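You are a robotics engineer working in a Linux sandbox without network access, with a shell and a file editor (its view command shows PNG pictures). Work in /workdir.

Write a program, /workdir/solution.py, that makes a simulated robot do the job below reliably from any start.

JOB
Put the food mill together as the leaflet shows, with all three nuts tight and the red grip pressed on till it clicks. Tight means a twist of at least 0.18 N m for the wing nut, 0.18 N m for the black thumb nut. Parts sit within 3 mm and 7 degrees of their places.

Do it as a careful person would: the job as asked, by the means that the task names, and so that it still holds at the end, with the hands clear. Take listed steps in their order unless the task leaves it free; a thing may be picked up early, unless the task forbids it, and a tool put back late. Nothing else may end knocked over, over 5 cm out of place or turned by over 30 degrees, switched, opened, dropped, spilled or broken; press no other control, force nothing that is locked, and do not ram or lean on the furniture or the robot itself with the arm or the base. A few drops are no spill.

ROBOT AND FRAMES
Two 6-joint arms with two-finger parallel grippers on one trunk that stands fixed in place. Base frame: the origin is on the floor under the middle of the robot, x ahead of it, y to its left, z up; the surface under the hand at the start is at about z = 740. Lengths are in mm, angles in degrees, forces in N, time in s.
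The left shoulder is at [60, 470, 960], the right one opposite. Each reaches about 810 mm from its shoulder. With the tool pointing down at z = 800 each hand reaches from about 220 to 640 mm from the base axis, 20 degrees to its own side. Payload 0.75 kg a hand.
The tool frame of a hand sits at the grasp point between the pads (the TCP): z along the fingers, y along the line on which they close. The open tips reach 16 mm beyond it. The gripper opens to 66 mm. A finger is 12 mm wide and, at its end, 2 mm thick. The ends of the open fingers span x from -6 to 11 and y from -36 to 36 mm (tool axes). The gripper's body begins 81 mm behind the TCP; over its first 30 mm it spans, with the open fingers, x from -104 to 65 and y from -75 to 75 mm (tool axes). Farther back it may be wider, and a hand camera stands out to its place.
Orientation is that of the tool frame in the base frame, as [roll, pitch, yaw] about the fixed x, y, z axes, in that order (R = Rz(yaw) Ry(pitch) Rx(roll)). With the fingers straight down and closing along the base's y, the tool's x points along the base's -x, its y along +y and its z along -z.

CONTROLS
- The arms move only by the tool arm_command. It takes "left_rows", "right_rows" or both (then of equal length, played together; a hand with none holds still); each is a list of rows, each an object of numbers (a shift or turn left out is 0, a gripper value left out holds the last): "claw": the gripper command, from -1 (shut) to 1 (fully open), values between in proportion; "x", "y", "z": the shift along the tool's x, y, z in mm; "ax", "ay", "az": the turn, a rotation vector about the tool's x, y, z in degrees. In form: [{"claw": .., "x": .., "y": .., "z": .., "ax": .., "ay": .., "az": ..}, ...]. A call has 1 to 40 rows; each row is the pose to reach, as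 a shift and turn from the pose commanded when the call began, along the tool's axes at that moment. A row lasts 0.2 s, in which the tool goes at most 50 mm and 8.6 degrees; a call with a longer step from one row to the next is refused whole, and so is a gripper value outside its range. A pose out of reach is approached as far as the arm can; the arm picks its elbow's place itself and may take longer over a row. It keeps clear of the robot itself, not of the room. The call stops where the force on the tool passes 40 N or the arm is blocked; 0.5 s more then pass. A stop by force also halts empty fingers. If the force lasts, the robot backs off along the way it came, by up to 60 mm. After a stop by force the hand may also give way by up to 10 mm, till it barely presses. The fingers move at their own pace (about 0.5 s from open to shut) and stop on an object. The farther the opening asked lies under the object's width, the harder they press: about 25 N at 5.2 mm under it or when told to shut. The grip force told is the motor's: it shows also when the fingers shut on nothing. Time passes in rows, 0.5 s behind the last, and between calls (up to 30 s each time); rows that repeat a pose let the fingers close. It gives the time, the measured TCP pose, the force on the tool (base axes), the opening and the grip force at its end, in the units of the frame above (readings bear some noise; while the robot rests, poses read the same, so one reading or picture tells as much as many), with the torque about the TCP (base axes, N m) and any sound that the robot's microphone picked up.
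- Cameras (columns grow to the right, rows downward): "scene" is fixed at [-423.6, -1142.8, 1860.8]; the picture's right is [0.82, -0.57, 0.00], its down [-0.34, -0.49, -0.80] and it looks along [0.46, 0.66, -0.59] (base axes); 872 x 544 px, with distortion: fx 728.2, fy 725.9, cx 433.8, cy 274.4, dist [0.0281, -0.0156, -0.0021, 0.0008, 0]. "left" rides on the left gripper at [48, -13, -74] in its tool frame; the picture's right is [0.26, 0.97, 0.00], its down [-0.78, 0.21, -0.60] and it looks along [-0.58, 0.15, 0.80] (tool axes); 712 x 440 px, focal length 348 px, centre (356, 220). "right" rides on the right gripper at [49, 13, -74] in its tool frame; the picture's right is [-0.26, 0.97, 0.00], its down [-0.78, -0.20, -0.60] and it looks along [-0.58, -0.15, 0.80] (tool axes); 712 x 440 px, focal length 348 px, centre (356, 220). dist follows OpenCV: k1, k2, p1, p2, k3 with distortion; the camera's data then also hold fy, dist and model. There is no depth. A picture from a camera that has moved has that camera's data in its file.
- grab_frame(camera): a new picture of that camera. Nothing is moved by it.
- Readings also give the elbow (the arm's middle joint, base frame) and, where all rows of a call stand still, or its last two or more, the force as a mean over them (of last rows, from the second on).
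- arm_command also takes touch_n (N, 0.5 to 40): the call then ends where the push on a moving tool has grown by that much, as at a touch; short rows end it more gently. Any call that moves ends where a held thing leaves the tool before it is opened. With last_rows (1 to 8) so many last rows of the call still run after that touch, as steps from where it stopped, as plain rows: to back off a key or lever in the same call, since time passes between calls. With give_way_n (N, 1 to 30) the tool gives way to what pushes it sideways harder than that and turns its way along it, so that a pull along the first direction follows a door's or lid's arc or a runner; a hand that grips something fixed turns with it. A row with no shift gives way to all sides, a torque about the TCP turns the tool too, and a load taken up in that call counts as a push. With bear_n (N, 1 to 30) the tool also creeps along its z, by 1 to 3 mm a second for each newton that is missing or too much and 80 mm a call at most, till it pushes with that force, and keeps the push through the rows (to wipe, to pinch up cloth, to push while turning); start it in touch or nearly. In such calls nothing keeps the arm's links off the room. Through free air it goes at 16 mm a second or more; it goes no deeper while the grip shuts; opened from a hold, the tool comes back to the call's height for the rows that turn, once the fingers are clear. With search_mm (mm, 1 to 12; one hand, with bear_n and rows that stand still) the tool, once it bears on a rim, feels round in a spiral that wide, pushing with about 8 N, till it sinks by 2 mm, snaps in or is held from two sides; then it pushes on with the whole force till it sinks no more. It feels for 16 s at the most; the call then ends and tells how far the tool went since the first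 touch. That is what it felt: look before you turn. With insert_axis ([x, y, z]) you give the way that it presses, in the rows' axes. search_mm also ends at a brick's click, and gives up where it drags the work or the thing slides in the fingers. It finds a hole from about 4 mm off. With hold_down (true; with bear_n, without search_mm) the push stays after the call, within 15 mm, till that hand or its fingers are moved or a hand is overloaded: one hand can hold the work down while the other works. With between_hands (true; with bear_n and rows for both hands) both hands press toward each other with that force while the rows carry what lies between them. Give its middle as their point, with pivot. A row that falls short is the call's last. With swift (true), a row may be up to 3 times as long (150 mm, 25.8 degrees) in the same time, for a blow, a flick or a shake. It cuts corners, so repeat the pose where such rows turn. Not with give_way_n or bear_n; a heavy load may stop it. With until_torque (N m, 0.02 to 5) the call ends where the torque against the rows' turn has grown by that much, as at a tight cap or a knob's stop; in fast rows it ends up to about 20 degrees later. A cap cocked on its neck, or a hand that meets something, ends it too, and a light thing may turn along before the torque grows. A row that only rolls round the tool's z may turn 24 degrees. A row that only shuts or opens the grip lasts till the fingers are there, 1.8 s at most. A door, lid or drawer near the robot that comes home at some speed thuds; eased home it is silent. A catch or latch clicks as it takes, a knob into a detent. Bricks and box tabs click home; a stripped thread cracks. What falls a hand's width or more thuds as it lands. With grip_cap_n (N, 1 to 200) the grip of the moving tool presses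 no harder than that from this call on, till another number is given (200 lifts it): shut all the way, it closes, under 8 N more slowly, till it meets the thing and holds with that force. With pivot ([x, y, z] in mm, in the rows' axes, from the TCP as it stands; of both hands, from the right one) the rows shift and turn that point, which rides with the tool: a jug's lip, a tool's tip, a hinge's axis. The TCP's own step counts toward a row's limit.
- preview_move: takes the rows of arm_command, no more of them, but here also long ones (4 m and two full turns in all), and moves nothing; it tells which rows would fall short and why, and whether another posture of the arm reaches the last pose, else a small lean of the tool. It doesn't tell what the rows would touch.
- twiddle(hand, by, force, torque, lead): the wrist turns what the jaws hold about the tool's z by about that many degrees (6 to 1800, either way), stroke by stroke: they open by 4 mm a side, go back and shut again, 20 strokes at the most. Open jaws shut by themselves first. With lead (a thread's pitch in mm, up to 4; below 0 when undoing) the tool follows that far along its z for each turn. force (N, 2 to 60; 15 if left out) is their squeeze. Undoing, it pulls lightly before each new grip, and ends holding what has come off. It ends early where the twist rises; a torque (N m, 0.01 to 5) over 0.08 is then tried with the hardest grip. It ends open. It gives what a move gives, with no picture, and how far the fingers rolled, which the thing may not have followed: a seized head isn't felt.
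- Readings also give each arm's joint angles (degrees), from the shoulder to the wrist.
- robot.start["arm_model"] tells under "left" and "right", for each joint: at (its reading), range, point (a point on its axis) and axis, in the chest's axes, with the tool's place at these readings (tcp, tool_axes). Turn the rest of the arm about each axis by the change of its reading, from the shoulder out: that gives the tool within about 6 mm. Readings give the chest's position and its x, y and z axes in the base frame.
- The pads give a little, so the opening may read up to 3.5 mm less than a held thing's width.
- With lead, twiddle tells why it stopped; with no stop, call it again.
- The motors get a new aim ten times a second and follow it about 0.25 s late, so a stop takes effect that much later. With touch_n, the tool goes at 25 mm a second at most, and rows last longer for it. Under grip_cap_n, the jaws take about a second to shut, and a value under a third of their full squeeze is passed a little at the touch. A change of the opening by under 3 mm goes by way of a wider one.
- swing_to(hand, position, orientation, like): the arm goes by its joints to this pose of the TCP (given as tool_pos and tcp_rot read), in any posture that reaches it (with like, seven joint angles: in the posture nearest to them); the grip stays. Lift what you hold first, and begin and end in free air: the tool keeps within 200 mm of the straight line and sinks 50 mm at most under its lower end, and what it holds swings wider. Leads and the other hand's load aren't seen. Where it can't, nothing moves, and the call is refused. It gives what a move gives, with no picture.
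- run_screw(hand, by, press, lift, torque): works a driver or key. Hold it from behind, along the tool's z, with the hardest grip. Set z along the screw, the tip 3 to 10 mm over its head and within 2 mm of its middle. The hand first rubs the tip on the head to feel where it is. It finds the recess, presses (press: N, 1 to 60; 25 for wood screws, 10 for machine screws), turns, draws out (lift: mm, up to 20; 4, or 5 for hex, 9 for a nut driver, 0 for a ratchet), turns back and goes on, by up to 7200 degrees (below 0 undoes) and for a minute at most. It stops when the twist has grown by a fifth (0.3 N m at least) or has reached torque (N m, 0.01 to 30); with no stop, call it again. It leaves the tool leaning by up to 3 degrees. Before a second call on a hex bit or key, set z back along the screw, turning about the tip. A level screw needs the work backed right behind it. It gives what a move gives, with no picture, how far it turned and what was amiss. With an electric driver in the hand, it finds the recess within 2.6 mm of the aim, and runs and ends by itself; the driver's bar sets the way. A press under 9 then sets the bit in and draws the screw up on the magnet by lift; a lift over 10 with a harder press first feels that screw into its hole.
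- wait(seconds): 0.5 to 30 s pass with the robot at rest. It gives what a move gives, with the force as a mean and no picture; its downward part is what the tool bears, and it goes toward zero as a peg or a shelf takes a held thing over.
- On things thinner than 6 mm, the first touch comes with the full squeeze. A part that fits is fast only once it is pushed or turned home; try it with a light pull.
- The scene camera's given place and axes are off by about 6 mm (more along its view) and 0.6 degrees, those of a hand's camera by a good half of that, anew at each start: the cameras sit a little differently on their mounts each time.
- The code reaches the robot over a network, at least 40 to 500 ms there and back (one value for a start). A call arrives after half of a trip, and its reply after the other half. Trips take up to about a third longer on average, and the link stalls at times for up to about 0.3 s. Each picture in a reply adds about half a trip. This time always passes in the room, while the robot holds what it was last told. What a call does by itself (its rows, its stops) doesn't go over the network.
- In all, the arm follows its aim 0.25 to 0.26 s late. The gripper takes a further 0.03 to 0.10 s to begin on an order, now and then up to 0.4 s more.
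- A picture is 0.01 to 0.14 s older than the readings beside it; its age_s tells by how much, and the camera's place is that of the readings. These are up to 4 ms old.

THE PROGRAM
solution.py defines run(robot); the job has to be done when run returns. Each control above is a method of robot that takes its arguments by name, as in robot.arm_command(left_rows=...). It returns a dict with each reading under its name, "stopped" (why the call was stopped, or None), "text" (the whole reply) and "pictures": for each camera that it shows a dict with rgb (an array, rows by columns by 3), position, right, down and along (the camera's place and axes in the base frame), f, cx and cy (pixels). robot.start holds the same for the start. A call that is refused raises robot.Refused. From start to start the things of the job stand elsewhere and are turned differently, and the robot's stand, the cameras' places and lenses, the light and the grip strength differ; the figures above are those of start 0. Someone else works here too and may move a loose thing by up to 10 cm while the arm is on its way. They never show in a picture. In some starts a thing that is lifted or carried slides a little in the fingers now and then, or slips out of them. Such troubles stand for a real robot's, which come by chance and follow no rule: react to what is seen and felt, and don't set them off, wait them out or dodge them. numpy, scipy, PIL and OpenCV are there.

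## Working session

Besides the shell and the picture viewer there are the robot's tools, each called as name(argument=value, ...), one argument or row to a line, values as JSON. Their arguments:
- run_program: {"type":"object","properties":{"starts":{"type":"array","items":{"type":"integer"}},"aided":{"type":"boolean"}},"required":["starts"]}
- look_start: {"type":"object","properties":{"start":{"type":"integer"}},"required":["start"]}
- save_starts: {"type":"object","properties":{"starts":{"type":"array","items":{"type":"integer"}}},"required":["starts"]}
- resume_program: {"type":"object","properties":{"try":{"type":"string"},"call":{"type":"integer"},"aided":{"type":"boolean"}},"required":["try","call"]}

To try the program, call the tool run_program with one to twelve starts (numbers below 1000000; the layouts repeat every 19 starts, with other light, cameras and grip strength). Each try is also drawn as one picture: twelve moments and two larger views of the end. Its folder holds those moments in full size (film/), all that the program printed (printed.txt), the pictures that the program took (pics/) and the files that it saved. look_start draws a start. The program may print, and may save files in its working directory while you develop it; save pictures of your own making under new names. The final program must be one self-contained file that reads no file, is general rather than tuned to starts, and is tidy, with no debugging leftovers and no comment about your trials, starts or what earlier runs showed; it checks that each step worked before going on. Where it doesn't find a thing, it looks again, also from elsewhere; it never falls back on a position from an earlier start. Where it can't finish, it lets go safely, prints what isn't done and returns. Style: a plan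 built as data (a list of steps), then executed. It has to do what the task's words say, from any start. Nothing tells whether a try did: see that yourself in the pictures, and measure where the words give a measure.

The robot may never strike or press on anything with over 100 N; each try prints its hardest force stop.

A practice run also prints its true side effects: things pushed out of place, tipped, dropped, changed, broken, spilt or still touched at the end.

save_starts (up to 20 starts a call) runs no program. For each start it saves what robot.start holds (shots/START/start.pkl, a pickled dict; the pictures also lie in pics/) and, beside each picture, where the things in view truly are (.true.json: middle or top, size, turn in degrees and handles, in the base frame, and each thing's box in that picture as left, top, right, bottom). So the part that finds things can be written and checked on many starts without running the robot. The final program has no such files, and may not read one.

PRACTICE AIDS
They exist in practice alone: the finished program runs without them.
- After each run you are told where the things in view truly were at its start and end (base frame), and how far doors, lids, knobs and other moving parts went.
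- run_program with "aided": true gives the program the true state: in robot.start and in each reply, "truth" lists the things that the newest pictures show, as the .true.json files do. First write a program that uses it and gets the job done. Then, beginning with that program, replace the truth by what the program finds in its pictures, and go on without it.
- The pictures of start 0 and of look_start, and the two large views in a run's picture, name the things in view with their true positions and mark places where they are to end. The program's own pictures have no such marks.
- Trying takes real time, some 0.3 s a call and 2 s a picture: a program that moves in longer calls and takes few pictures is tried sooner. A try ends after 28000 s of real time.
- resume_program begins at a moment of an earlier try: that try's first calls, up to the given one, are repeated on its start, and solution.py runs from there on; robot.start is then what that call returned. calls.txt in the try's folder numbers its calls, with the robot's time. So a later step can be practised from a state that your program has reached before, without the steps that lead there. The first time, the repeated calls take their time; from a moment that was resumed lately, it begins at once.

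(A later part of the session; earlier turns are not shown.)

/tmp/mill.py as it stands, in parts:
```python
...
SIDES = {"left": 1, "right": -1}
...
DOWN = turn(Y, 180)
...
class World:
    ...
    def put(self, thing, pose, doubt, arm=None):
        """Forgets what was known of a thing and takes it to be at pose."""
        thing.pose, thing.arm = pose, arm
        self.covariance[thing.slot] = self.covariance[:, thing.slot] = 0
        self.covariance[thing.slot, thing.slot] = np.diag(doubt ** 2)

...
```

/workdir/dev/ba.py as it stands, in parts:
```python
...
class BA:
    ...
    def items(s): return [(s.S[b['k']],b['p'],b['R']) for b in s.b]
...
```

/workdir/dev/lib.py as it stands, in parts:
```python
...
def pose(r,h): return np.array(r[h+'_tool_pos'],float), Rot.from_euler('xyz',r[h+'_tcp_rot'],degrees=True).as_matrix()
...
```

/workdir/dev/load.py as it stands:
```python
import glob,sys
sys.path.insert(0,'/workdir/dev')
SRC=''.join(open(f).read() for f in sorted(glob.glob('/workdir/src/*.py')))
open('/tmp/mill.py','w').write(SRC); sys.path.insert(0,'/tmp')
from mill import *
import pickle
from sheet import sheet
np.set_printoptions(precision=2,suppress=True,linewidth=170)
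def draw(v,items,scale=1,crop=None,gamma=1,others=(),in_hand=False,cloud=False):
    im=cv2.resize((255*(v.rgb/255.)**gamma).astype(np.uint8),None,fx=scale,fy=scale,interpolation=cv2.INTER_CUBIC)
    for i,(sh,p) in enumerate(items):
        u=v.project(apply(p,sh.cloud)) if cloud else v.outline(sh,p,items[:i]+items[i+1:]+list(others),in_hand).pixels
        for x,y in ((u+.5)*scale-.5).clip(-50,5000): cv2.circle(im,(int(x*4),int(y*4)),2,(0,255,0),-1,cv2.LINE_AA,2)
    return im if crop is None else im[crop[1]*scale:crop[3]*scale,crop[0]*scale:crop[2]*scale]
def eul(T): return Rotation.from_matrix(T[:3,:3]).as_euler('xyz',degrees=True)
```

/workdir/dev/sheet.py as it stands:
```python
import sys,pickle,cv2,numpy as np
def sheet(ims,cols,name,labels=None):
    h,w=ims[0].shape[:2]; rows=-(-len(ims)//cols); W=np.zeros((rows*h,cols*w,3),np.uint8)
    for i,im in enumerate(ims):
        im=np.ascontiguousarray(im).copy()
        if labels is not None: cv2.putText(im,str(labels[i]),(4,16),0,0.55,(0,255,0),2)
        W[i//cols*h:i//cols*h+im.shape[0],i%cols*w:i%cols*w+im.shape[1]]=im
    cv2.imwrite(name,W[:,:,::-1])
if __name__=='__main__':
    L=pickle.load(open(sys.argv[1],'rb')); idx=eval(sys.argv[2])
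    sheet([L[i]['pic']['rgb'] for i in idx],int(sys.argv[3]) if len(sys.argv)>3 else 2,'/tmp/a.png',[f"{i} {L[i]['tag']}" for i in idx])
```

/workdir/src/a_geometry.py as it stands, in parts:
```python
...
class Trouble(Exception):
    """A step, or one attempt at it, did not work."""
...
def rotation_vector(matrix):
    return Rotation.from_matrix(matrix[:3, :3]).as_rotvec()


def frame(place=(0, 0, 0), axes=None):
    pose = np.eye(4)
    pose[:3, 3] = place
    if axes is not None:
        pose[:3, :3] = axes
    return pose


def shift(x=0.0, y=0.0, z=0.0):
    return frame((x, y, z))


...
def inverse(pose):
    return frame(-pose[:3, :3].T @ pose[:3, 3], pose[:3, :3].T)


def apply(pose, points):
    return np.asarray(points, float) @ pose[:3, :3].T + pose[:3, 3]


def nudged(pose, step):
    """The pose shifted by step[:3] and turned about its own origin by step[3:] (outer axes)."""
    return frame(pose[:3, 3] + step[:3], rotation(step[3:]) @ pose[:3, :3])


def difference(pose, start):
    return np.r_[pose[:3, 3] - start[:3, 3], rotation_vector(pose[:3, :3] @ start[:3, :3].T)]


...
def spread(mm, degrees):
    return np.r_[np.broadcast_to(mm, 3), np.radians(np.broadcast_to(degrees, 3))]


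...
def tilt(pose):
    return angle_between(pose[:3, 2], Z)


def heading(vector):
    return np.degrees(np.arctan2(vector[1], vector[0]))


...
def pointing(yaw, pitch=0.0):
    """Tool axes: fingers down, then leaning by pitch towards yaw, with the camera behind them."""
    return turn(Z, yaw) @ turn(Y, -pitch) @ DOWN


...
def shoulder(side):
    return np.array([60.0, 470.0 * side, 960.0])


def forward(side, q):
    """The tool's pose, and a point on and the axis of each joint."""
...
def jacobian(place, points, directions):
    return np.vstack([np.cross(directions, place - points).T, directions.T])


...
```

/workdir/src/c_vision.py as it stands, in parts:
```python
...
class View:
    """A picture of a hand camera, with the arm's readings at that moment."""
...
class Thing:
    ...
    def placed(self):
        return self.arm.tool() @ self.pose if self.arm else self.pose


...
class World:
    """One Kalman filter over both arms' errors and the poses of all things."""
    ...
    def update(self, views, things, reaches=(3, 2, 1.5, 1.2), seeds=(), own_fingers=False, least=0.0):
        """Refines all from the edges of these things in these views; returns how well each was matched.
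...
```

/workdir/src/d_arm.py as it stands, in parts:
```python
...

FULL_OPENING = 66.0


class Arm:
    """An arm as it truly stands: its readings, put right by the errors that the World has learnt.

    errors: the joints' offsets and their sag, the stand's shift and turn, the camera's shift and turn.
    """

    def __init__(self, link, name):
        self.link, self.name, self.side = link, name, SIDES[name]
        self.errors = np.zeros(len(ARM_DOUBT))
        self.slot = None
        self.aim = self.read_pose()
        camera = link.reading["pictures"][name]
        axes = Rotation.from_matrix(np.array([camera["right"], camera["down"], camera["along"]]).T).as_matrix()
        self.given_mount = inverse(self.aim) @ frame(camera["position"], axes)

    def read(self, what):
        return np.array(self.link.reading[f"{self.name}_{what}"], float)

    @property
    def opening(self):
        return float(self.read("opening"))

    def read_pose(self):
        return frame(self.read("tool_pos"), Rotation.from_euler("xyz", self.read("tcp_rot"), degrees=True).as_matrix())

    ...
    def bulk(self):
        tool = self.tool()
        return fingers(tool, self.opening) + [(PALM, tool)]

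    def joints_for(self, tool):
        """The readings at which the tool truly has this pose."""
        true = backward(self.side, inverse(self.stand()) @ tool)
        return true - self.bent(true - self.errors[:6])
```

View /tmp/a.png

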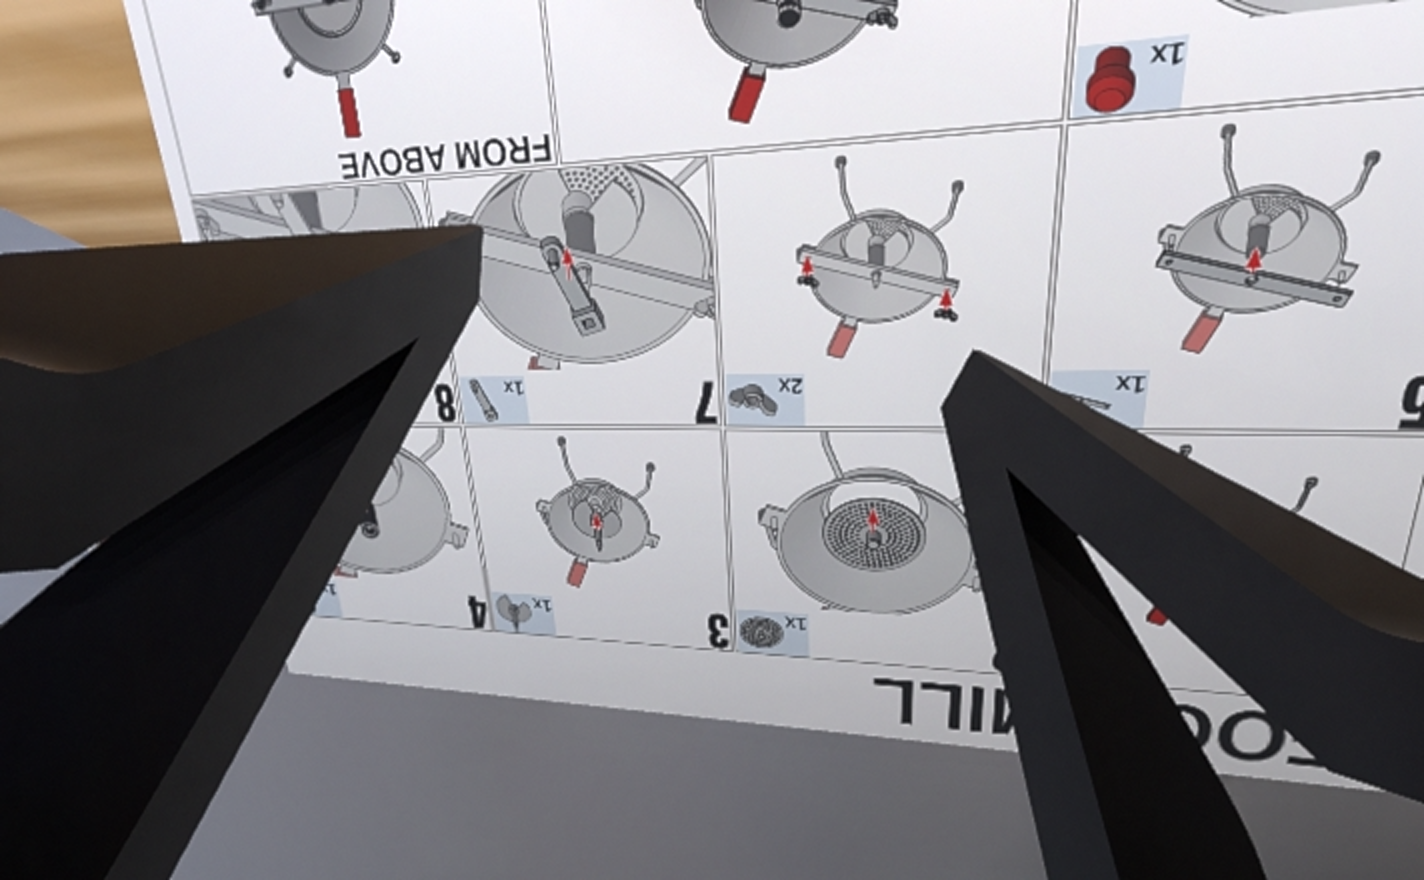

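View /tmp/b.png

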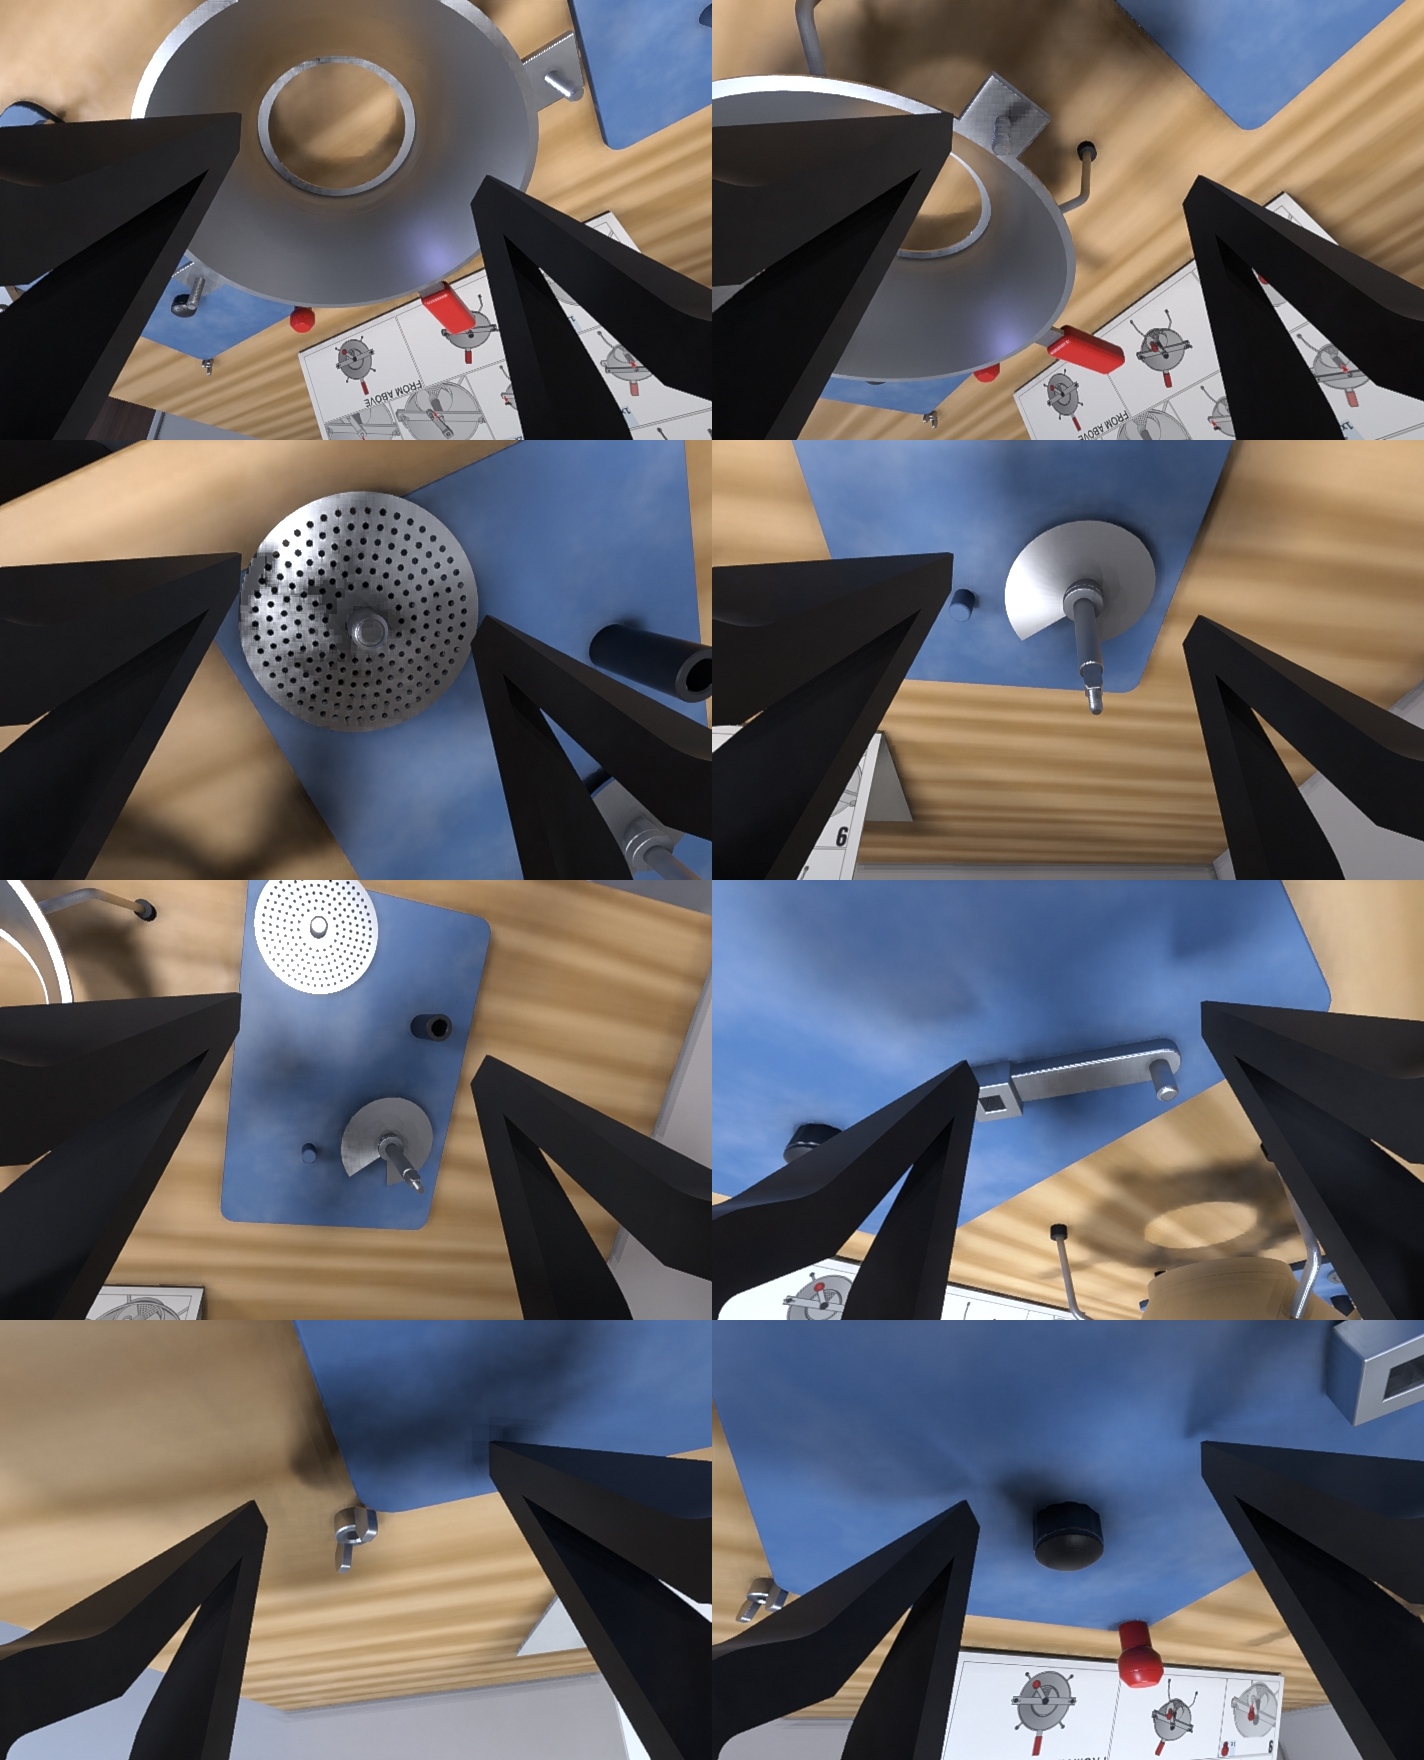

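```bash
cd /workdir && python3 - <<'E'
import pickle,numpy as np
np.set_printoptions(precision=2,suppress=True,linewidth=170)
S=pickle.load(open('runs/004_start0/steps.pkl','rb'))
q0=S[0][1]
for s in S[:70]: print('%.1f'%s[0],(s[1]-q0)[:1],s[2]-q0,s[5],s[6])
E
head -30 runs/004_start0/calls.txt; ls runs/004_start0
```

```text
92.0 [0.] [ 0.06  1.09 -0.55 -0.01  0.31 -0.45] [9.6, -9.7, 0.5] [0.26, 0.12, -0.04]
94.0 [0.] [ 0.06  1.05 -0.52 -0.01  0.31 -0.35] [8.2, -8.7, -0.4] [0.2, 0.11, -0.05]
96.0 [0.] [ 0.06  0.92 -0.35 -0.    0.14 -0.35] [7.7, -7.2, 0.3] [0.2, 0.08, -0.04]
97.9 [0.] [ 0.11  0.9  -0.4  -0.    0.21 -0.29] [7.1, -7.4, -0.9] [0.14, 0.06, -0.08]
98.9 [0.] [ 0.1   0.89 -0.39 -0.    0.22 -0.3 ] [7.5, -7.1, -0.6] [0.13, 0.07, -0.01]
99.8 [0.2] [ 0.08  0.91 -0.06  0.15  0.14 -0.06] [8.8, -8.3, 0.5] [0.21, 0.1, -0.06]
100.8 [0.4] [ 0.19  0.88  0.13  0.44  0.12 -0.12] [7.6, -6.6, 0.5] [-0.03, -0.13, -0.04]
101.7 [0.6] [0.34 0.77 0.42 0.74 0.36 0.45] [4.5, -3.2, 0.7] [-0.12, -0.23, -0.05]
102.8 [0.8] [0.69 0.75 0.72 0.76 0.51 0.7 ] [1.2, -2.2, 0.1] [-0.19, -0.13, -0.02]
103.9 [1.] [0.78 0.79 0.79 0.98 0.6  0.72] [3.1, -3.3, 1.9] [0.04, -0.07, -0.06]
104.9 [1.2] [1.06 0.75 0.87 1.   0.98 0.99] [1.3, -1.0, 2.0] [-0.1, -0.13, -0.01]
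105.8 [1.4] [1.09 1.05 0.88 1.53 1.44 0.99] [-0.8, 0.9, 2.8] [-0.08, -0.24, -0.04]
106.8 [1.6] [1.54 1.02 1.58 1.5  1.39 1.4 ] [2.0, -2.2, 3.1] [0.19, 0.07, -0.03]
107.7 [1.8] [1.51 0.99 1.94 1.94 1.33 1.26] [1.4, 0.1, 2.8] [-0.06, -0.16, -0.04]
108.7 [2.] [1.86 1.36 1.98 1.93 1.84 1.58] [-0.9, 3.2, 1.8] [-0.09, -0.25, -0.03]
109.6 [1.8] [1.87 1.5  1.92 1.97 2.17 1.86] [-4.2, 5.0, 0.2] [0.04, 0.14, 0.01]
110.6 [1.6] [1.81 1.46 1.99 1.73 1.66 1.88] [-3.7, 3.9, -1.1] [0.04, 0.18, 0.06]
111.6 [1.4] [1.41 1.56 1.69 1.7  1.71 1.59] [-4.5, 4.1, -2.1] [0.17, 0.07, 0.02]
112.5 [1.2] [1.39 1.53 1.45 1.36 1.44 1.28] [-2.9, 2.2, -3.6] [0.02, 0.09, 0.05]
113.5 [1.] [1.05 1.57 1.24 1.33 1.19 1.06] [-3.2, 2.6, -3.3] [0.02, 0.05, -0.01]
114.4 [0.8] [0.97 1.56 1.   1.09 1.1  0.95] [0.1, -2.1, -3.4] [0.13, 0.17, 0.03]
115.4 [0.6] [0.6  1.58 0.91 1.07 0.75 0.59] [1.8, -2.5, -4.5] [0.01, 0.07, 0.03]
116.5 [0.4] [0.49 1.44 0.5  0.76 0.61 0.47] [4.4, -5.6, -2.1] [0.14, 0.19, 0.02]
117.4 [0.2] [0.37 1.12 0.42 0.38 0.36 0.46] [2.8, -3.3, -4.7] [0.01, 0.15, 0.01]
118.4 [0.] [0.01 1.08 0.39 0.37 0.3  0.21] [2.5, -1.9, -3.5] [0.18, 0.17, 0.05]
119.3 [-0.2] [ 0.02  0.86  0.22 -0.07 -0.02 -0.06] [1.0, -1.7, -3.8] [0.02, 0.15, 0.07]
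120.3 [-0.4] [-0.41  0.65  0.07 -0.   -0.01 -0.31] [1.3, -1.6, -4.6] [0.15, 0.13, 0.0]
121.2 [-0.6] [-0.42  0.52 -0.15 -0.36 -0.29 -0.34] [0.7, -0.6, -4.2] [0.07, 0.21, 0.04]
122.2 [-0.8] [-0.78  0.16 -0.2  -0.43 -0.81 -0.58] [-0.1, -1.7, -4.7] [-0.01, 0.14, 0.02]
123.2 [-1.] [-0.92 -0.36 -0.28 -0.77 -1.   -1.05] [4.2, -5.0, -2.8] [0.05, 0.21, 0.02]
124.2 [-1.2] [-1.16 -0.45 -0.47 -0.83 -1.08 -1.18] [-0.5, 0.0, -4.1] [0.13, 0.12, 0.03]
125.2 [-1.4] [-1.3  -0.46 -0.72 -1.1  -1.38 -1.36] [2.2, -2.2, -4.0] [0.07, 0.23, 0.03]
126.1 [-1.6] [-1.51 -0.69 -1.18 -1.36 -1.56 -1.43] [4.4, -4.2, -3.2] [0.08, 0.24, 0.02]
127.1 [-1.8] [-1.61 -0.69 -1.43 -1.56 -1.54 -1.5 ] [0.8, -0.8, -4.7] [-0.09, 0.04, 0.04]
128.0 [-2.] [-2.06 -0.93 -1.52 -1.52 -1.91 -1.78] [2.2, -1.9, -4.6] [0.17, 0.12, 0.02]
129.1 [-1.8] [-1.98 -0.95 -1.62 -1.66 -1.94 -1.77] [3.0, -2.7, -3.6] [-0.01, -0.02, 0.02]
130.1 [-1.6] [-1.9  -0.99 -1.64 -1.31 -1.66 -1.78] [-0.1, 1.2, -2.5] [-0.09, -0.24, -0.02]
131.0 [-1.4] [-1.71 -1.05 -1.52 -1.03 -1.56 -1.65] [1.2, -1.4, -0.1] [-0.1, -0.19, -0.04]
132.0 [-1.2] [-1.18 -1.07 -1.36 -1.08 -1.55 -1.1 ] [5.8, -6.5, 2.9] [-0.07, 0.04, 0.0]
132.9 [-1.] [-1.11 -1.02 -1.3  -0.8  -1.08 -1.08] [2.7, -2.5, 1.2] [-0.07, -0.19, -0.03]
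134.0 [-0.8] [-0.77 -1.17 -0.78 -0.82 -1.17 -0.83] [2.8, -2.8, 2.4] [0.01, 0.09, 0.02]
134.9 [-0.6] [-0.81 -1.14 -0.77 -0.39 -0.92 -0.85] [0.7, 1.2, 2.4] [-0.08, -0.2, -0.02]
135.9 [-0.4] [-0.53 -0.8  -0.72 -0.41 -0.46 -0.65] [-2.1, 1.6, 1.6] [-0.09, -0.19, -0.03]
136.8 [-0.2] [-0.52 -0.79 -0.23 -0.06 -0.46 -0.62] [2.1, -0.9, 3.2] [0.14, -0.04, 0.0]
137.8 [0.] [-0.09 -0.79  0.02  0.01 -0.37 -0.3 ] [0.3, -1.2, 2.9] [-0.02, -0.08, -0.03]
140.8 [0.] [-0.09 -0.68  0.02  0.01 -0.33 -0.3 ] [-0.4, -0.4, 2.4] [0.03, -0.02, -0.06]
143.7 [0.] [-0.08 -0.72  0.22  0.01 -0.49 -0.29] [-0.5, 1.4, 1.8] [0.04, 0.0, -0.01]
146.7 [0.] [-0.08 -0.59  0.16  0.   -0.41 -0.29] [-0.1, 0.9, 1.5] [0.01, 0.01, -0.01]
147.6 [0.] [-0.07 -0.6   0.2   0.   -0.45 -0.28] [0.3, -0.8, 2.4] [0.07, 0.06, -0.04]
148.6 [0.] [-0.07 -0.56  0.19  0.   -0.47 -0.28] [1.7, -2.9, 3.2] [0.19, 0.15, -0.06]
149.5 [0.] [-0.08 -0.67  0.6   0.01 -0.93 -0.29] [1.0, -1.2, 4.6] [0.18, 0.13, -0.01]
150.5 [0.] [-0.07 -0.5   0.76  0.   -1.25 -0.28] [1.0, -1.2, 3.8] [0.19, 0.14, -0.01]
151.4 [0.] [-0.08 -0.35  0.98  0.01 -1.62 -0.29] [1.4, -2.1, 3.4] [0.13, 0.17, 0.01]
152.3 [0.] [-0.06 -0.28  1.1   0.   -1.8  -0.26] [0.4, -1.6, 4.7] [0.18, 0.16, -0.02]
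153.3 [0.] [-0.08 -0.17  1.43  0.01 -2.25 -0.29] [0.4, -0.3, 4.0] [0.18, 0.16, 0.01]
154.3 [0.] [-0.05 -0.1   1.6   0.   -2.49 -0.25] [0.9, -0.9, 3.8] [0.17, 0.17, 0.0]
155.2 [0.] [-0.09  0.02  1.95  0.08 -2.89 -0.31] [0.9, -0.9, 4.5] [0.21, 0.11, 0.0]
156.2 [0.] [-0.03  0.3   1.93  0.   -3.08 -0.23] [1.1, -0.8, 3.9] [0.17, 0.14, 0.02]
157.1 [0.] [-0.1   0.46  1.96  0.08 -3.34 -0.32] [0.8, -0.7, 3.6] [0.18, 0.15, -0.01]
158.1 [0.] [-0.09  0.51  2.5   0.08 -3.92 -0.31] [1.3, -1.3, 3.9] [0.17, 0.16, -0.01]
159.0 [0.] [-0.06  0.57  2.69  0.   -4.24 -0.26] [1.1, -1.0, 4.3] [0.15, 0.17, -0.02]
160.0 [0.] [-0.06  0.6   2.93  0.   -4.52 -0.26] [1.4, -1.5, 4.7] [0.14, 0.2, 0.0]
160.9 [0.] [-0.02  0.76  3.14  0.   -4.89 -0.23] [1.8, -1.0, 3.9] [0.18, 0.13, -0.01]
161.9 [0.] [-0.06  0.87  3.25  0.   -5.11 -0.26] [1.3, -0.6, 3.9] [0.19, 0.16, -0.01]
162.8 [0.] [-0.01  1.04  3.52  0.   -5.55 -0.22] [1.5, -0.7, 4.0] [0.17, 0.15, -0.01]
163.8 [0.] [-0.03  1.19  3.61  0.   -5.79 -0.23] [1.2, -1.3, 4.4] [0.16, 0.16, -0.01]
164.8 [0.] [-0.01  1.37  3.75  0.   -6.12 -0.22] [0.5, -2.1, 4.5] [0.18, 0.17, -0.04]
165.7 [0.] [-0.    1.52  4.04  0.   -6.56 -0.21] [2.2, -1.5, 4.3] [0.17, 0.18, -0.02]
166.7 [0.] [-0.01  1.61  4.22  0.   -6.83 -0.22] [1.8, 0.1, 2.5] [0.17, 0.16, -0.02]
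1 2.3 s arm_command
2 4.5 s arm_command
3 6.4 s arm_command
4 6.6 s grab_frame
5 8.3 s arm_command
6 9.7 s arm_command
7 11.4 s arm_command
8 11.7 s grab_frame
9 13.2 s arm_command
10 14.3 s arm_command
11 16.2 s arm_command
12 16.6 s grab_frame
13 18.2 s arm_command
14 20.4 s arm_command
15 23.4 s arm_command
16 24.9 s arm_command
17 26.7 s arm_command
18 26.9 s grab_frame
19 29.0 s arm_command
20 29.3 s grab_frame
21 31.4 s arm_command
22 31.6 s grab_frame
23 33.7 s arm_command
24 34.0 s grab_frame
25 36.1 s arm_command
26 36.4 s grab_frame
27 38.7 s arm_command
28 38.9 s grab_frame
29 40.6 s arm_command
30 42.4 s arm_command
calls.txt
film
film.png
log.pkl
pics
printed.txt
solution.py
steps.pkl
```

```bash
cd /workdir && python3 - <<'E'
s=open('src/d_arm.py').read()
s=s.replace('''FULL_OPENING = 66.0

''','''FULL_OPENING = 66.0
FRICTION = np.radians([0.15, 0.8, 0.4, 0.2, 0.25, 0.25])


class Link:
    """The robot and its newest readings."""

    def __init__(self, robot):
        self.robot, self.reading = robot, robot.start

    def call(self, control, **arguments):
        try:
            reply = getattr(self.robot, control)(**arguments)
        except self.robot.Refused as refusal:
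            raise Trouble(f"{control} was refused: {refusal}") from None
        if "left_tool_pos" in reply:
            self.reading = reply
        return reply


def between(start, end, count):
    step = difference(end, start)
    return [nudged(start, step * k / count) for k in range(1, count + 1)]

''')
s=s.replace('''        self.aim = self.read_pose()
''','''        self.aim = self.joints()
        self.lags = np.array([-FRICTION, FRICTION])
''').replace("inverse(self.aim) @ frame(camera","inverse(self.read_pose()) @ frame(camera")
s=s.rstrip()+'''

    def rows(self, aims, opening=None):
        back, rows = inverse(forward(self.side, self.aim)[0]), []
        for aim in aims:
            step = back @ forward(self.side, aim)[0]
            rows.append(dict(zip(("x", "y", "z", "ax", "ay", "az"), [*step[:3, 3].tolist(), *np.degrees(rotation_vector(step)).tolist()])))
            if opening is not None:
                rows[-1]["claw"] = float(np.clip(2 * opening / FULL_OPENING - 1, -1, 1))
        return rows

    def play(self, aims, opening=None, **options):
        """Sends the joints' aims, one a row. False if the arm did not get through them."""
        for first in range(0, len(aims), 20):
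            batch = aims[first:first + 20]
            reply = self.link.call("arm_command", **{f"{self.name}_rows": self.rows(batch, opening)}, **options)
            if reply["stopped"] or "approached as far" in reply["text"]:
                self.aim = self.joints()
                return False
            self.aim = batch[-1]
        return True

    def paced(self, aims, pace):
        """The way through these aims, cut into rows of at most `pace` mm."""
        cut = []
        for start, end in zip([self.aim] + aims, aims):
            tool, points, directions = forward(self.side, (start + end) / 2)
            speed = jacobian(tool[:3, 3], points, directions) @ (end - start)
            count = int(max(np.linalg.norm(speed[:3]) / pace, np.degrees(np.linalg.norm(speed[3:])) / min(6.5, pace))) + 1
            cut += list(np.linspace(start, end, count + 1)[1:])
        return cut

    def follow(self, path, pace=30.0, opening=None, **options):
        """Takes the joints along a path of readings, leading each by the lag that its friction causes."""
        start, aims = self.joints(), []
        lag, ways = self.aim - start, np.zeros(6)
        for before, joints in zip([start] + path, path):
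            step = joints - before
            ways = np.where(ways * step >= 0, ways + step, step)
            lag = np.where(abs(ways) > 0.0008, np.where(ways > 0, self.lags[1], self.lags[0]), lag)
            aims += [before + lag] * (not aims) + [joints + lag]
        if not self.play(self.paced(aims, pace), opening, **options):
            return False
        for lags, moved in zip(self.lags, (ways < -0.02, ways > 0.02)):
            lags += 0.4 * moved * np.clip(self.aim - self.joints() - lags, -0.01, 0.01)
        return True

    def line(self, tool):
        start = self.tool()
        return [self.joints_for(pose) for pose in between(start, tool, int(np.abs(difference(tool, start) / spread(10, 3)).max()) + 1)]

    def glide(self, tool, pace=12.0, **options):
        return self.follow(self.line(tool), pace, **options)

    def settle(self, tool, point=(0, 0, 0), within=(0.5, 0.5, 1.0), tries=8):
        """Corrects the aim till a point of the tool is within so many mm of where it should be."""
        goal, before = self.joints_for(tool), np.zeros(6)
        for _ in range(tries):
            if (abs(apply(self.tool(), point) - apply(tool, point)) < within).all():
                return True
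            miss = goal - self.joints()
            fresh = goal + np.where(miss > 0, self.lags[1], self.lags[0]) * 0.7
            aim = np.where(miss * before > 0, self.aim + miss, fresh)
            self.play([np.where(abs(miss) > 0.0006, aim, self.aim)])
            before = miss
        return False

    def set_fingers(self, opening, **options):
        self.play([self.aim] * 4, opening, **options)

    def look(self):
        return View(self.link.call("grab_frame", camera=self.name)["pictures"][self.name], self)


'''
open('src/d_arm.py','w').write(s)
E
cat > dev/exp.py <<'E'
from load import *
import time
NAMES={'hopper':'hopper','disc':'disc','paddle':'paddle','sleeve':'sleeve','bar':'bar','crank':'crank','wing1':'wing nut','wing2':'wing nut','thumb':'thumb nut','grip':'grip','board1':'board','board2':'board'}
class Log:
    L=[]
def setup(robot,state=None):
    link=Link(robot)
    if 'pictures' not in link.reading or 'left' not in link.reading['pictures']:
        link.reading=dict(link.reading,pictures={h:robot.grab_frame(camera=h)['pictures'][h] for h in SIDES})
    arms={h:Arm(link,h) for h in SIDES}
    W=World(list(arms.values()),NAMES)
    if state is None:
        E,C,P=pickle.load(open('/workdir/dev/cal0.pkl','rb'))
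        for h in arms: arms[h].errors=E[h]
        W.covariance[:48,:48]=C*2
        cnt={}
        for n,p in P.items():
            k=n.rstrip('0123456789')
            if k in('wing','board'): cnt[k]=cnt.get(k,0)+1; k+=str(cnt[k])
            W.put(W[k],p,spread(.5,.3))
    else:
        S=pickle.load(open(state,'rb'))
        for h in arms: arms[h].errors,arms[h].lags,arms[h].aim=S['arms'][h]
        W.covariance=S['cov']
        for n,(p,h) in S['things'].items(): W[n].pose=p; W[n].arm=arms.get(h)
    return link,arms['left'],arms['right'],W
def save(W,name):
    pickle.dump(dict(arms={a.name:(a.errors,a.lags,a.aim) for a in W.arms},cov=W.covariance,things={n:(t.pose,t.arm and t.arm.name) for n,t in W.things.items()}),open(name,'wb'))
    print('saved',name,'t',W.arms[0].link.reading['time'])
def go(arm,tool,z=960,**kw):
    q0=arm.joints(); q1=arm.joints_for(tool); t0=arm.tool()
    up=lambda t: arm.joints_for(shift(z=max(0,z-t[2,3]))@t)
    path=[]
    if t0[2,3]<z: path+=arm.line(shift(z=z-t0[2,3])@t0)
    a=path[-1] if path else q0
    path+=list(np.linspace(a,up(tool),12)[1:])
    if tool[2,3]<z: path+=[arm.joints_for(p) for p in between(shift(z=z-tool[2,3])@tool,tool,8)]
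    if not arm.follow(path,**kw): print('!! go',arm.link.reading['text'][:400])
def yaw_for(arm,p): return heading(np.array(p)-shoulder(arm.side))
def rep(arm,tag=''):
    r=arm.link.reading; t=arm.tool()
    snd=[l for l in r['text'].split('\n') if any(w in l.lower() for w in('sound','click','heard','thud','crack'))]
    print(tag,'%.1f'%r['time'],t[:3,3],'tilt %.1f'%tilt(t@DOWN),'lag',forward(arm.side,arm.aim)[0][:3,3]-arm.read_pose()[:3,3],'F',arm.read('force'),'Tz',arm.read('wrist_torque')[2],'open',arm.opening,arm.read('grip_force'),r['stopped'],snd)
IMS=[]
def snap(arm,W,things=(),tag='',fit=True,reaches=(4,3,2,1.5,1.2)):
    v=arm.look(); th=[W[n] for n in things]
    if fit and th:
        s=W.update([v],th,reaches,own_fingers=True); print(tag,{t.name:round(float(x),2) for t,x in s.items()})
    im=draw(v,[(t.shape,t.placed()) for t in th],1,None,.7,arm.bulk()[:2],True)
    cv2.putText(im,f'{len(IMS)} {tag}',(4,16),0,.55,(255,255,0),2); IMS.append(im)
    cv2.imwrite(f'snap{len(IMS)-1}.png',im[:,:,::-1])
    return v
def truth(link,name):
    return [(t['centre'],t['yaw'],t['tilt'],t['foot_top_z']) for t in link.reading.get('truth',[]) if name in t['name']]
def done(cols=2):
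    if IMS: sheet(IMS,cols,'/tmp/a.png')
E
cat > solution.py <<'E'
import sys; sys.path.insert(0,'/workdir/dev')
from exp import *
def run(robot):
    link,L,R,W=setup(robot)
    print({n:(t.pose[:3,3],round(heading(t.pose[:3,0]))) for n,t in W.things.items()})
    go(R,frame((300,-380,1050))@DOWN)
    rng=np.random.default_rng(0)
    for k in range(6):
        p=np.array([rng.uniform(300,480),rng.uniform(100,300),rng.uniform(930,960)])
        T=frame(p)@pointing(yaw_for(L,p)+rng.uniform(-40,40))
        go(L,shift(z=30)@T,z=0); L.glide(T); print('glide',L.tool()[:3,3]-p)
        t0=link.reading['time']; ok=L.settle(T); print('  settle',ok,L.tool()[:3,3]-p,np.degrees(difference(L.tool(),T)[3:]),link.reading['time']-t0)
        for d in (2,4,6):
            L.glide(shift(z=-d)@T,pace=2); print('   down',L.tool()[:3,3]-p)
    print(np.degrees(L.lags))
E
python3 -c "
import sys; sys.path.insert(0,'dev')
from exp import *"
```

```text
(no output)
```

run_program(
  starts=[0],
  aided=true,
)

```text
start 0: the program ran to its end; ended at 106 s after 69 calls; force stops 0; side effects: none; picture: runs/005_start0/film.png
truly, at the start (base frame, mm): food mill hopper middle [420.0, 100.0, 806.0], turned -93.0 degrees; sieve disc middle [290.0, 323.0, 758.0], turned 27.0 degrees; mill paddle middle [465.0, 413.0, 800.0], turned 11.0 degrees; spacer sleeve middle [352.0, 427.0, 770.0], turned 28.0 degrees; bridge bar middle [334.0, -300.0, 751.0], turned -55.0 degrees; mill crank middle [332.0, -114.0, 761.0], turned 148.0 degrees; wing nut middle [564.0, -270.0, 749.0], turned 145.0 degrees; wing nut middle [265.0, -67.0, 757.0], turned 90.0 degrees; black thumb nut middle [452.0, -165.0, 757.0], turned 29.0 degrees; red crank grip middle [537.0, -69.0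, 768.0], turned 115.0 degrees; blue drying board middle [398.0, -163.0, 744.0], turned -89.0 degrees; blue drying board middle [406.0, 370.0, 753.0], turned -90.0 degrees; mill leaflet middle [732.0, 44.0, 873.0], turned -91.0 degrees
truly, at the end (base frame, mm): food mill hopper middle [420.0, 100.0, 806.0], turned -93.0 degrees; sieve disc middle [290.0, 323.0, 758.0], turned 27.0 degrees; mill paddle middle [465.0, 413.0, 800.0], turned 11.0 degrees; spacer sleeve middle [352.0, 427.0, 770.0], turned 28.0 degrees; bridge bar middle [334.0, -300.0, 751.0], turned -55.0 degrees; mill crank middle [332.0, -114.0, 761.0], turned 148.0 degrees; wing nut middle [564.0, -270.0, 749.0], turned 145.0 degrees; black thumb nut middle [452.0, -165.0, 757.0], turned 29.0 degrees; red crank grip middle [537.0, -69.0, 768.0], turned 115.0 degrees; blue drying board middle [406.0, 370.0, 753.0], turned -90.0 degrees; blue drying board middle [398.0, -163.0, 744.0], turned -89.0 degrees; mill leaflet middle [732.0, 44.0, 873.0], turned -91.0 degrees
{'hopper': (array([380.93, 102.19, 740.44]), -3), 'disc': (array([289.87, 323.35, 749.07]), 27), 'paddle': (array([464.9 , 413.23, 748.97]), 11), 'sleeve': (array([351.91, 427.34, 749.03]), 28), 'bar': (array([ 334.25, -299.96,  747.48]), -55), 'crank': (array([ 360.32, -131.5 ,  748.98]), 148), 'wing1': (array([ 563.46, -270.62,  740.71]), 145), 'wing2': (array([264.92, -67.26, 749.09]), 90), 'thumb': (array([ 452.17, -165.67,  748.94]), 0), 'grip': (array([537.22, -68.88, 748.97]), 0), 'board1': (array([ 398.13, -162.8 ,  739.8 ]), -89), 'board2': (array([405.92, 370.37, 739.71]), -90)}
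glide [1.53 1.17 0.13]
  settle True [-0.25 -0.23  0.13] [ 0.16 -0.21 -0.26] 2.8999999999999986
   down [-0.12 -0.13 -3.85]
   down [ 0.39  0.6  -5.69]
   down [-0.33  0.92 -7.99]
glide [-0.39  0.85 -1.17]
  settle True [ 0.26  0.12 -0.28] [-0.16  0.05  0.07] 5.800000000000001
   down [-0.04 -1.69 -4.53]
   down [-0.2  -2.18 -5.68]
   down [-0.9  -1.63 -5.91]
glide [ 1.06 -1.85 -1.04]
  settle False [0.35 0.33 0.08] [-0.1  -0.31 -0.23] 7.699999999999996
   down [-2.16 -1.42 -2.11]
   down [-0.49 -1.68 -5.41]
   down [-1.07 -1.36 -5.94]
glide [ 0.76 -1.02 -3.19]
  settle False [-0.78  0.74 -4.26] [ 0.43  0.36 -0.2 ] 7.699999999999996
   down [ 2.43 -2.79 -0.52]
   down [-0.9  -0.35 -5.99]
   down [-0.3  -0.62 -8.98]
glide [ 0.24  0.46 -1.25]
  settle True [ 0.08 -0.16 -0.43] [ 0.09 -0.08  0.02] 2.8999999999999915
   down [-1.36 -1.68 -3.65]
   down [-1.3  -0.56 -4.45]
   down [-1.11 -0.48 -8.46]
glide [-0.52  0.07 -0.35]
  settle False [-0.62 -0.03 -1.14] [ 0.03  0.15 -0.09] 7.700000000000003
   down [ 0.67 -0.25 -1.12]
   down [-0.47 -0.19 -5.15]
   down [-0.99 -0.46 -6.02]
[[ 0.03 -0.9  -0.37 -0.2  -0.33 -0.12]
 [ 0.13  0.63  0.41  0.12  0.25  0.37]]
```

```bash
cd /workdir && cat > solution.py <<'E'
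import sys; sys.path.insert(0,'/workdir/dev')
from exp import *
def run(robot):
    link,L,R,W=setup(robot)
    go(R,frame((300,-380,1050))@DOWN)
    rng=np.random.default_rng(0); S=[]
    def rec(tag): S.append((tag,link.reading['time'],L.aim.copy(),L.joints(),L.read('joint angles'),L.read('force')))
    p=np.array([400,150,950.]); T=frame(p)@pointing(yaw_for(L,p)); go(L,T,z=0); q0=L.joints_for(T)
    for k in range(4): link.call('wait',seconds=5); rec('wait')
    for j in (1,2,4,0):
        e=np.radians(np.eye(6)[j]); n=20 if j==1 else 12
        for d in [*np.arange(1,n+1)*.1,*(n-np.arange(1,2*n+1))*.1,*(-n+np.arange(1,n+1))*.1]:
            L.play([q0+e*d]); rec(f'j{j}')
    for mode in range(4):
        for k in range(6):
            q=q0+np.radians(rng.normal(0,2,6)); L.play(L.paced([q],20))
            A=FRICTION*2+np.radians(.2)
            if mode==0: aims=[q+A*(-1)**i*(1-i/12) for i in range(13)]
            if mode==1: aims=[q+A*(-1)**(i//2)*(1-(i//2)/9) for i in range(20)]
            if mode==2: aims=[q+A*2*(-1)**i*(1-i/19) for i in range(20)]
            if mode==3: aims=[q+np.radians(3)*(1-i/19) for i in range(20)]
            L.play(aims); rec(f'dither{mode}')
    pickle.dump(S,open('S.pkl','wb'))
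E
```

```text
(no output)
```

run_program(
  starts=[0],
  aided=true,
)

```text
start 0: the program crashed; ended at 310 s after 256 calls; force stops 0; side effects: none; picture: runs/006_start0/film.png
truly, at the start (base frame, mm): food mill hopper middle [420.0, 100.0, 806.0], turned -93.0 degrees; sieve disc middle [290.0, 323.0, 758.0], turned 27.0 degrees; mill paddle middle [465.0, 413.0, 800.0], turned 11.0 degrees; spacer sleeve middle [352.0, 427.0, 770.0], turned 28.0 degrees; bridge bar middle [334.0, -300.0, 751.0], turned -55.0 degrees; mill crank middle [332.0, -114.0, 761.0], turned 148.0 degrees; wing nut middle [564.0, -270.0, 749.0], turned 145.0 degrees; wing nut middle [265.0, -67.0, 757.0], turned 90.0 degrees; black thumb nut middle [452.0, -165.0, 757.0], turned 29.0 degrees; red crank grip middle [537.0, -69.0, 768.0], turned 115.0 degrees; blue drying board middle [398.0, -163.0, 744.0], turned -89.0 degrees; blue drying board middle [406.0, 370.0, 753.0], turned -90.0 degrees; mill leaflet middle [732.0, 44.0, 873.0], turned -91.0 degrees
truly, at the end (base frame, mm): food mill hopper middle [420.0, 100.0, 806.0], turned -93.0 degrees; sieve disc middle [290.0, 323.0, 758.0], turned 27.0 degrees; mill paddle middle [465.0, 413.0, 800.0], turned 11.0 degrees; spacer sleeve middle [352.0, 427.0, 770.0], turned 28.0 degrees; bridge bar middle [334.0, -300.0, 751.0], turned -55.0 degrees; mill crank middle [332.0, -114.0, 761.0], turned 148.0 degrees; wing nut middle [564.0, -270.0, 749.0], turned 145.0 degrees; black thumb nut middle [452.0, -165.0, 757.0], turned 29.0 degrees; red crank grip middle [537.0, -69.0, 768.0], turned 115.0 degrees; blue drying board middle [406.0, 370.0, 753.0], turned -90.0 degrees; blue drying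 board middle [398.0, -163.0, 744.0], turned -89.0 degrees; mill leaflet middle [732.0, 44.0, 873.0], turned -91.0 degrees
Traceback (most recent call last):
  File "solution.py", line 22, in run
    L.play(aims); rec(f'dither{mode}')
    ~~~~~~^^^^^^
  File "/tmp/mill.py", line 746, in play
    reply = self.link.call("arm_command", **{f"{self.name}_rows": self.rows(batch, opening)}, **options)
  File "/tmp/mill.py", line 663, in call
    raise Trouble(f"{control} was refused: {refusal}") from None
mill.Trouble: arm_command was refused: row 2 steps farther than a row can; nothing moved
```

```bash
cd /workdir && python3 - <<'E'
import pickle,numpy as np,cv2
np.set_printoptions(precision=2,suppress=True,linewidth=170)
S=pickle.load(open('runs/006_start0/S.pkl','rb'))
q0=S[4][2].copy(); q0[1]-=np.radians(.1)
for s in S:
    if s[0][0]!='j': print(s[0],np.degrees(s[2]-s[3]))
im=np.full((800,1400,3),255,np.uint8)
J=[s for s in S if s[0][0]=='j']
col=[(0,0,255),(0,160,0),(255,0,0),(0,160,160),(200,0,200),(0,0,0)]
for j in range(6):
    for k,th in ((2,1),(3,2)):
        pts=np.array([(10+i*6,400-np.degrees(s[k][j]-q0[j])*170) for i,s in enumerate(J)],np.int32); cv2.polylines(im,[pts],False,col[j],th)
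cv2.imwrite('/tmp/a.png',im)
E
```

```text
Traceback (most recent call last):
  File "<stdin>", line 3, in <module>
FileNotFoundError: [Errno 2] No such file or directory: 'runs/006_start0/S.pkl'
```

View /tmp/a.png

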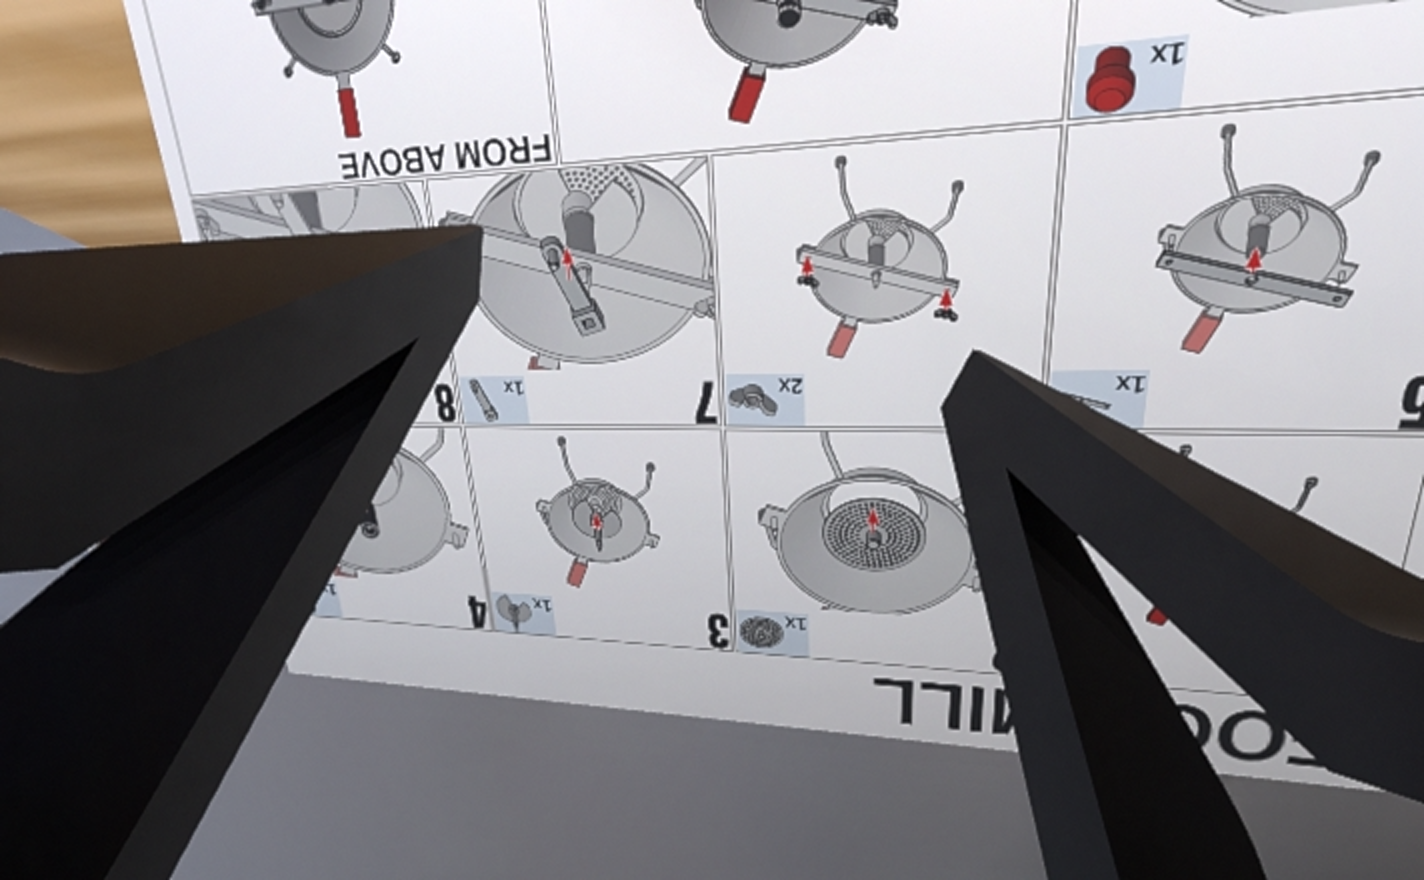

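```bash
cd /workdir && python3 - <<'E'
s=open('solution.py').read()
s=s.replace("A=FRICTION*2+np.radians(.2)","A=(FRICTION*1.3+np.radians(.2))*[1,1,-1,1,-1,1]").replace("A*2*(-1)","A*1.5*(-1)").replace("np.radians(3)*(1-i/19)","np.radians(2)*np.array([1,-1,1,1,-1,1])*(1-i/19)")
s=s.replace("L.play(aims); rec(f'dither{mode}')","pickle.dump(S,open('S.pkl','wb')); L.play(aims); rec(f'dither{mode}')")
open('solution.py','w').write(s)
E
cat > dev/plot.py <<'E'
import pickle,numpy as np,cv2,sys,glob
np.set_printoptions(precision=2,suppress=True,linewidth=170)
S=pickle.load(open(sorted(glob.glob('runs/*/S.pkl'))[-1],'rb'))
q0=S[4][2].copy(); q0[1]-=np.radians(.1)
for s in S:
    if s[0][0]!='j': print(s[0],np.degrees(s[2]-s[3]))
im=np.full((800,1400,3),255,np.uint8)
J=[s for s in S if s[0][0]=='j']
col=[(0,0,255),(0,160,0),(255,0,0),(0,160,160),(200,0,200),(0,0,0)]
for j in range(6):
    for k,th in ((2,1),(3,2)):
        pts=np.array([(10+i*6,400-np.degrees(s[k][j]-q0[j])*170) for i,s in enumerate(J)],np.int32); cv2.polylines(im,[pts],False,col[j],th)
cv2.imwrite('/tmp/a.png',im)
E
```

```text
(no output)
```

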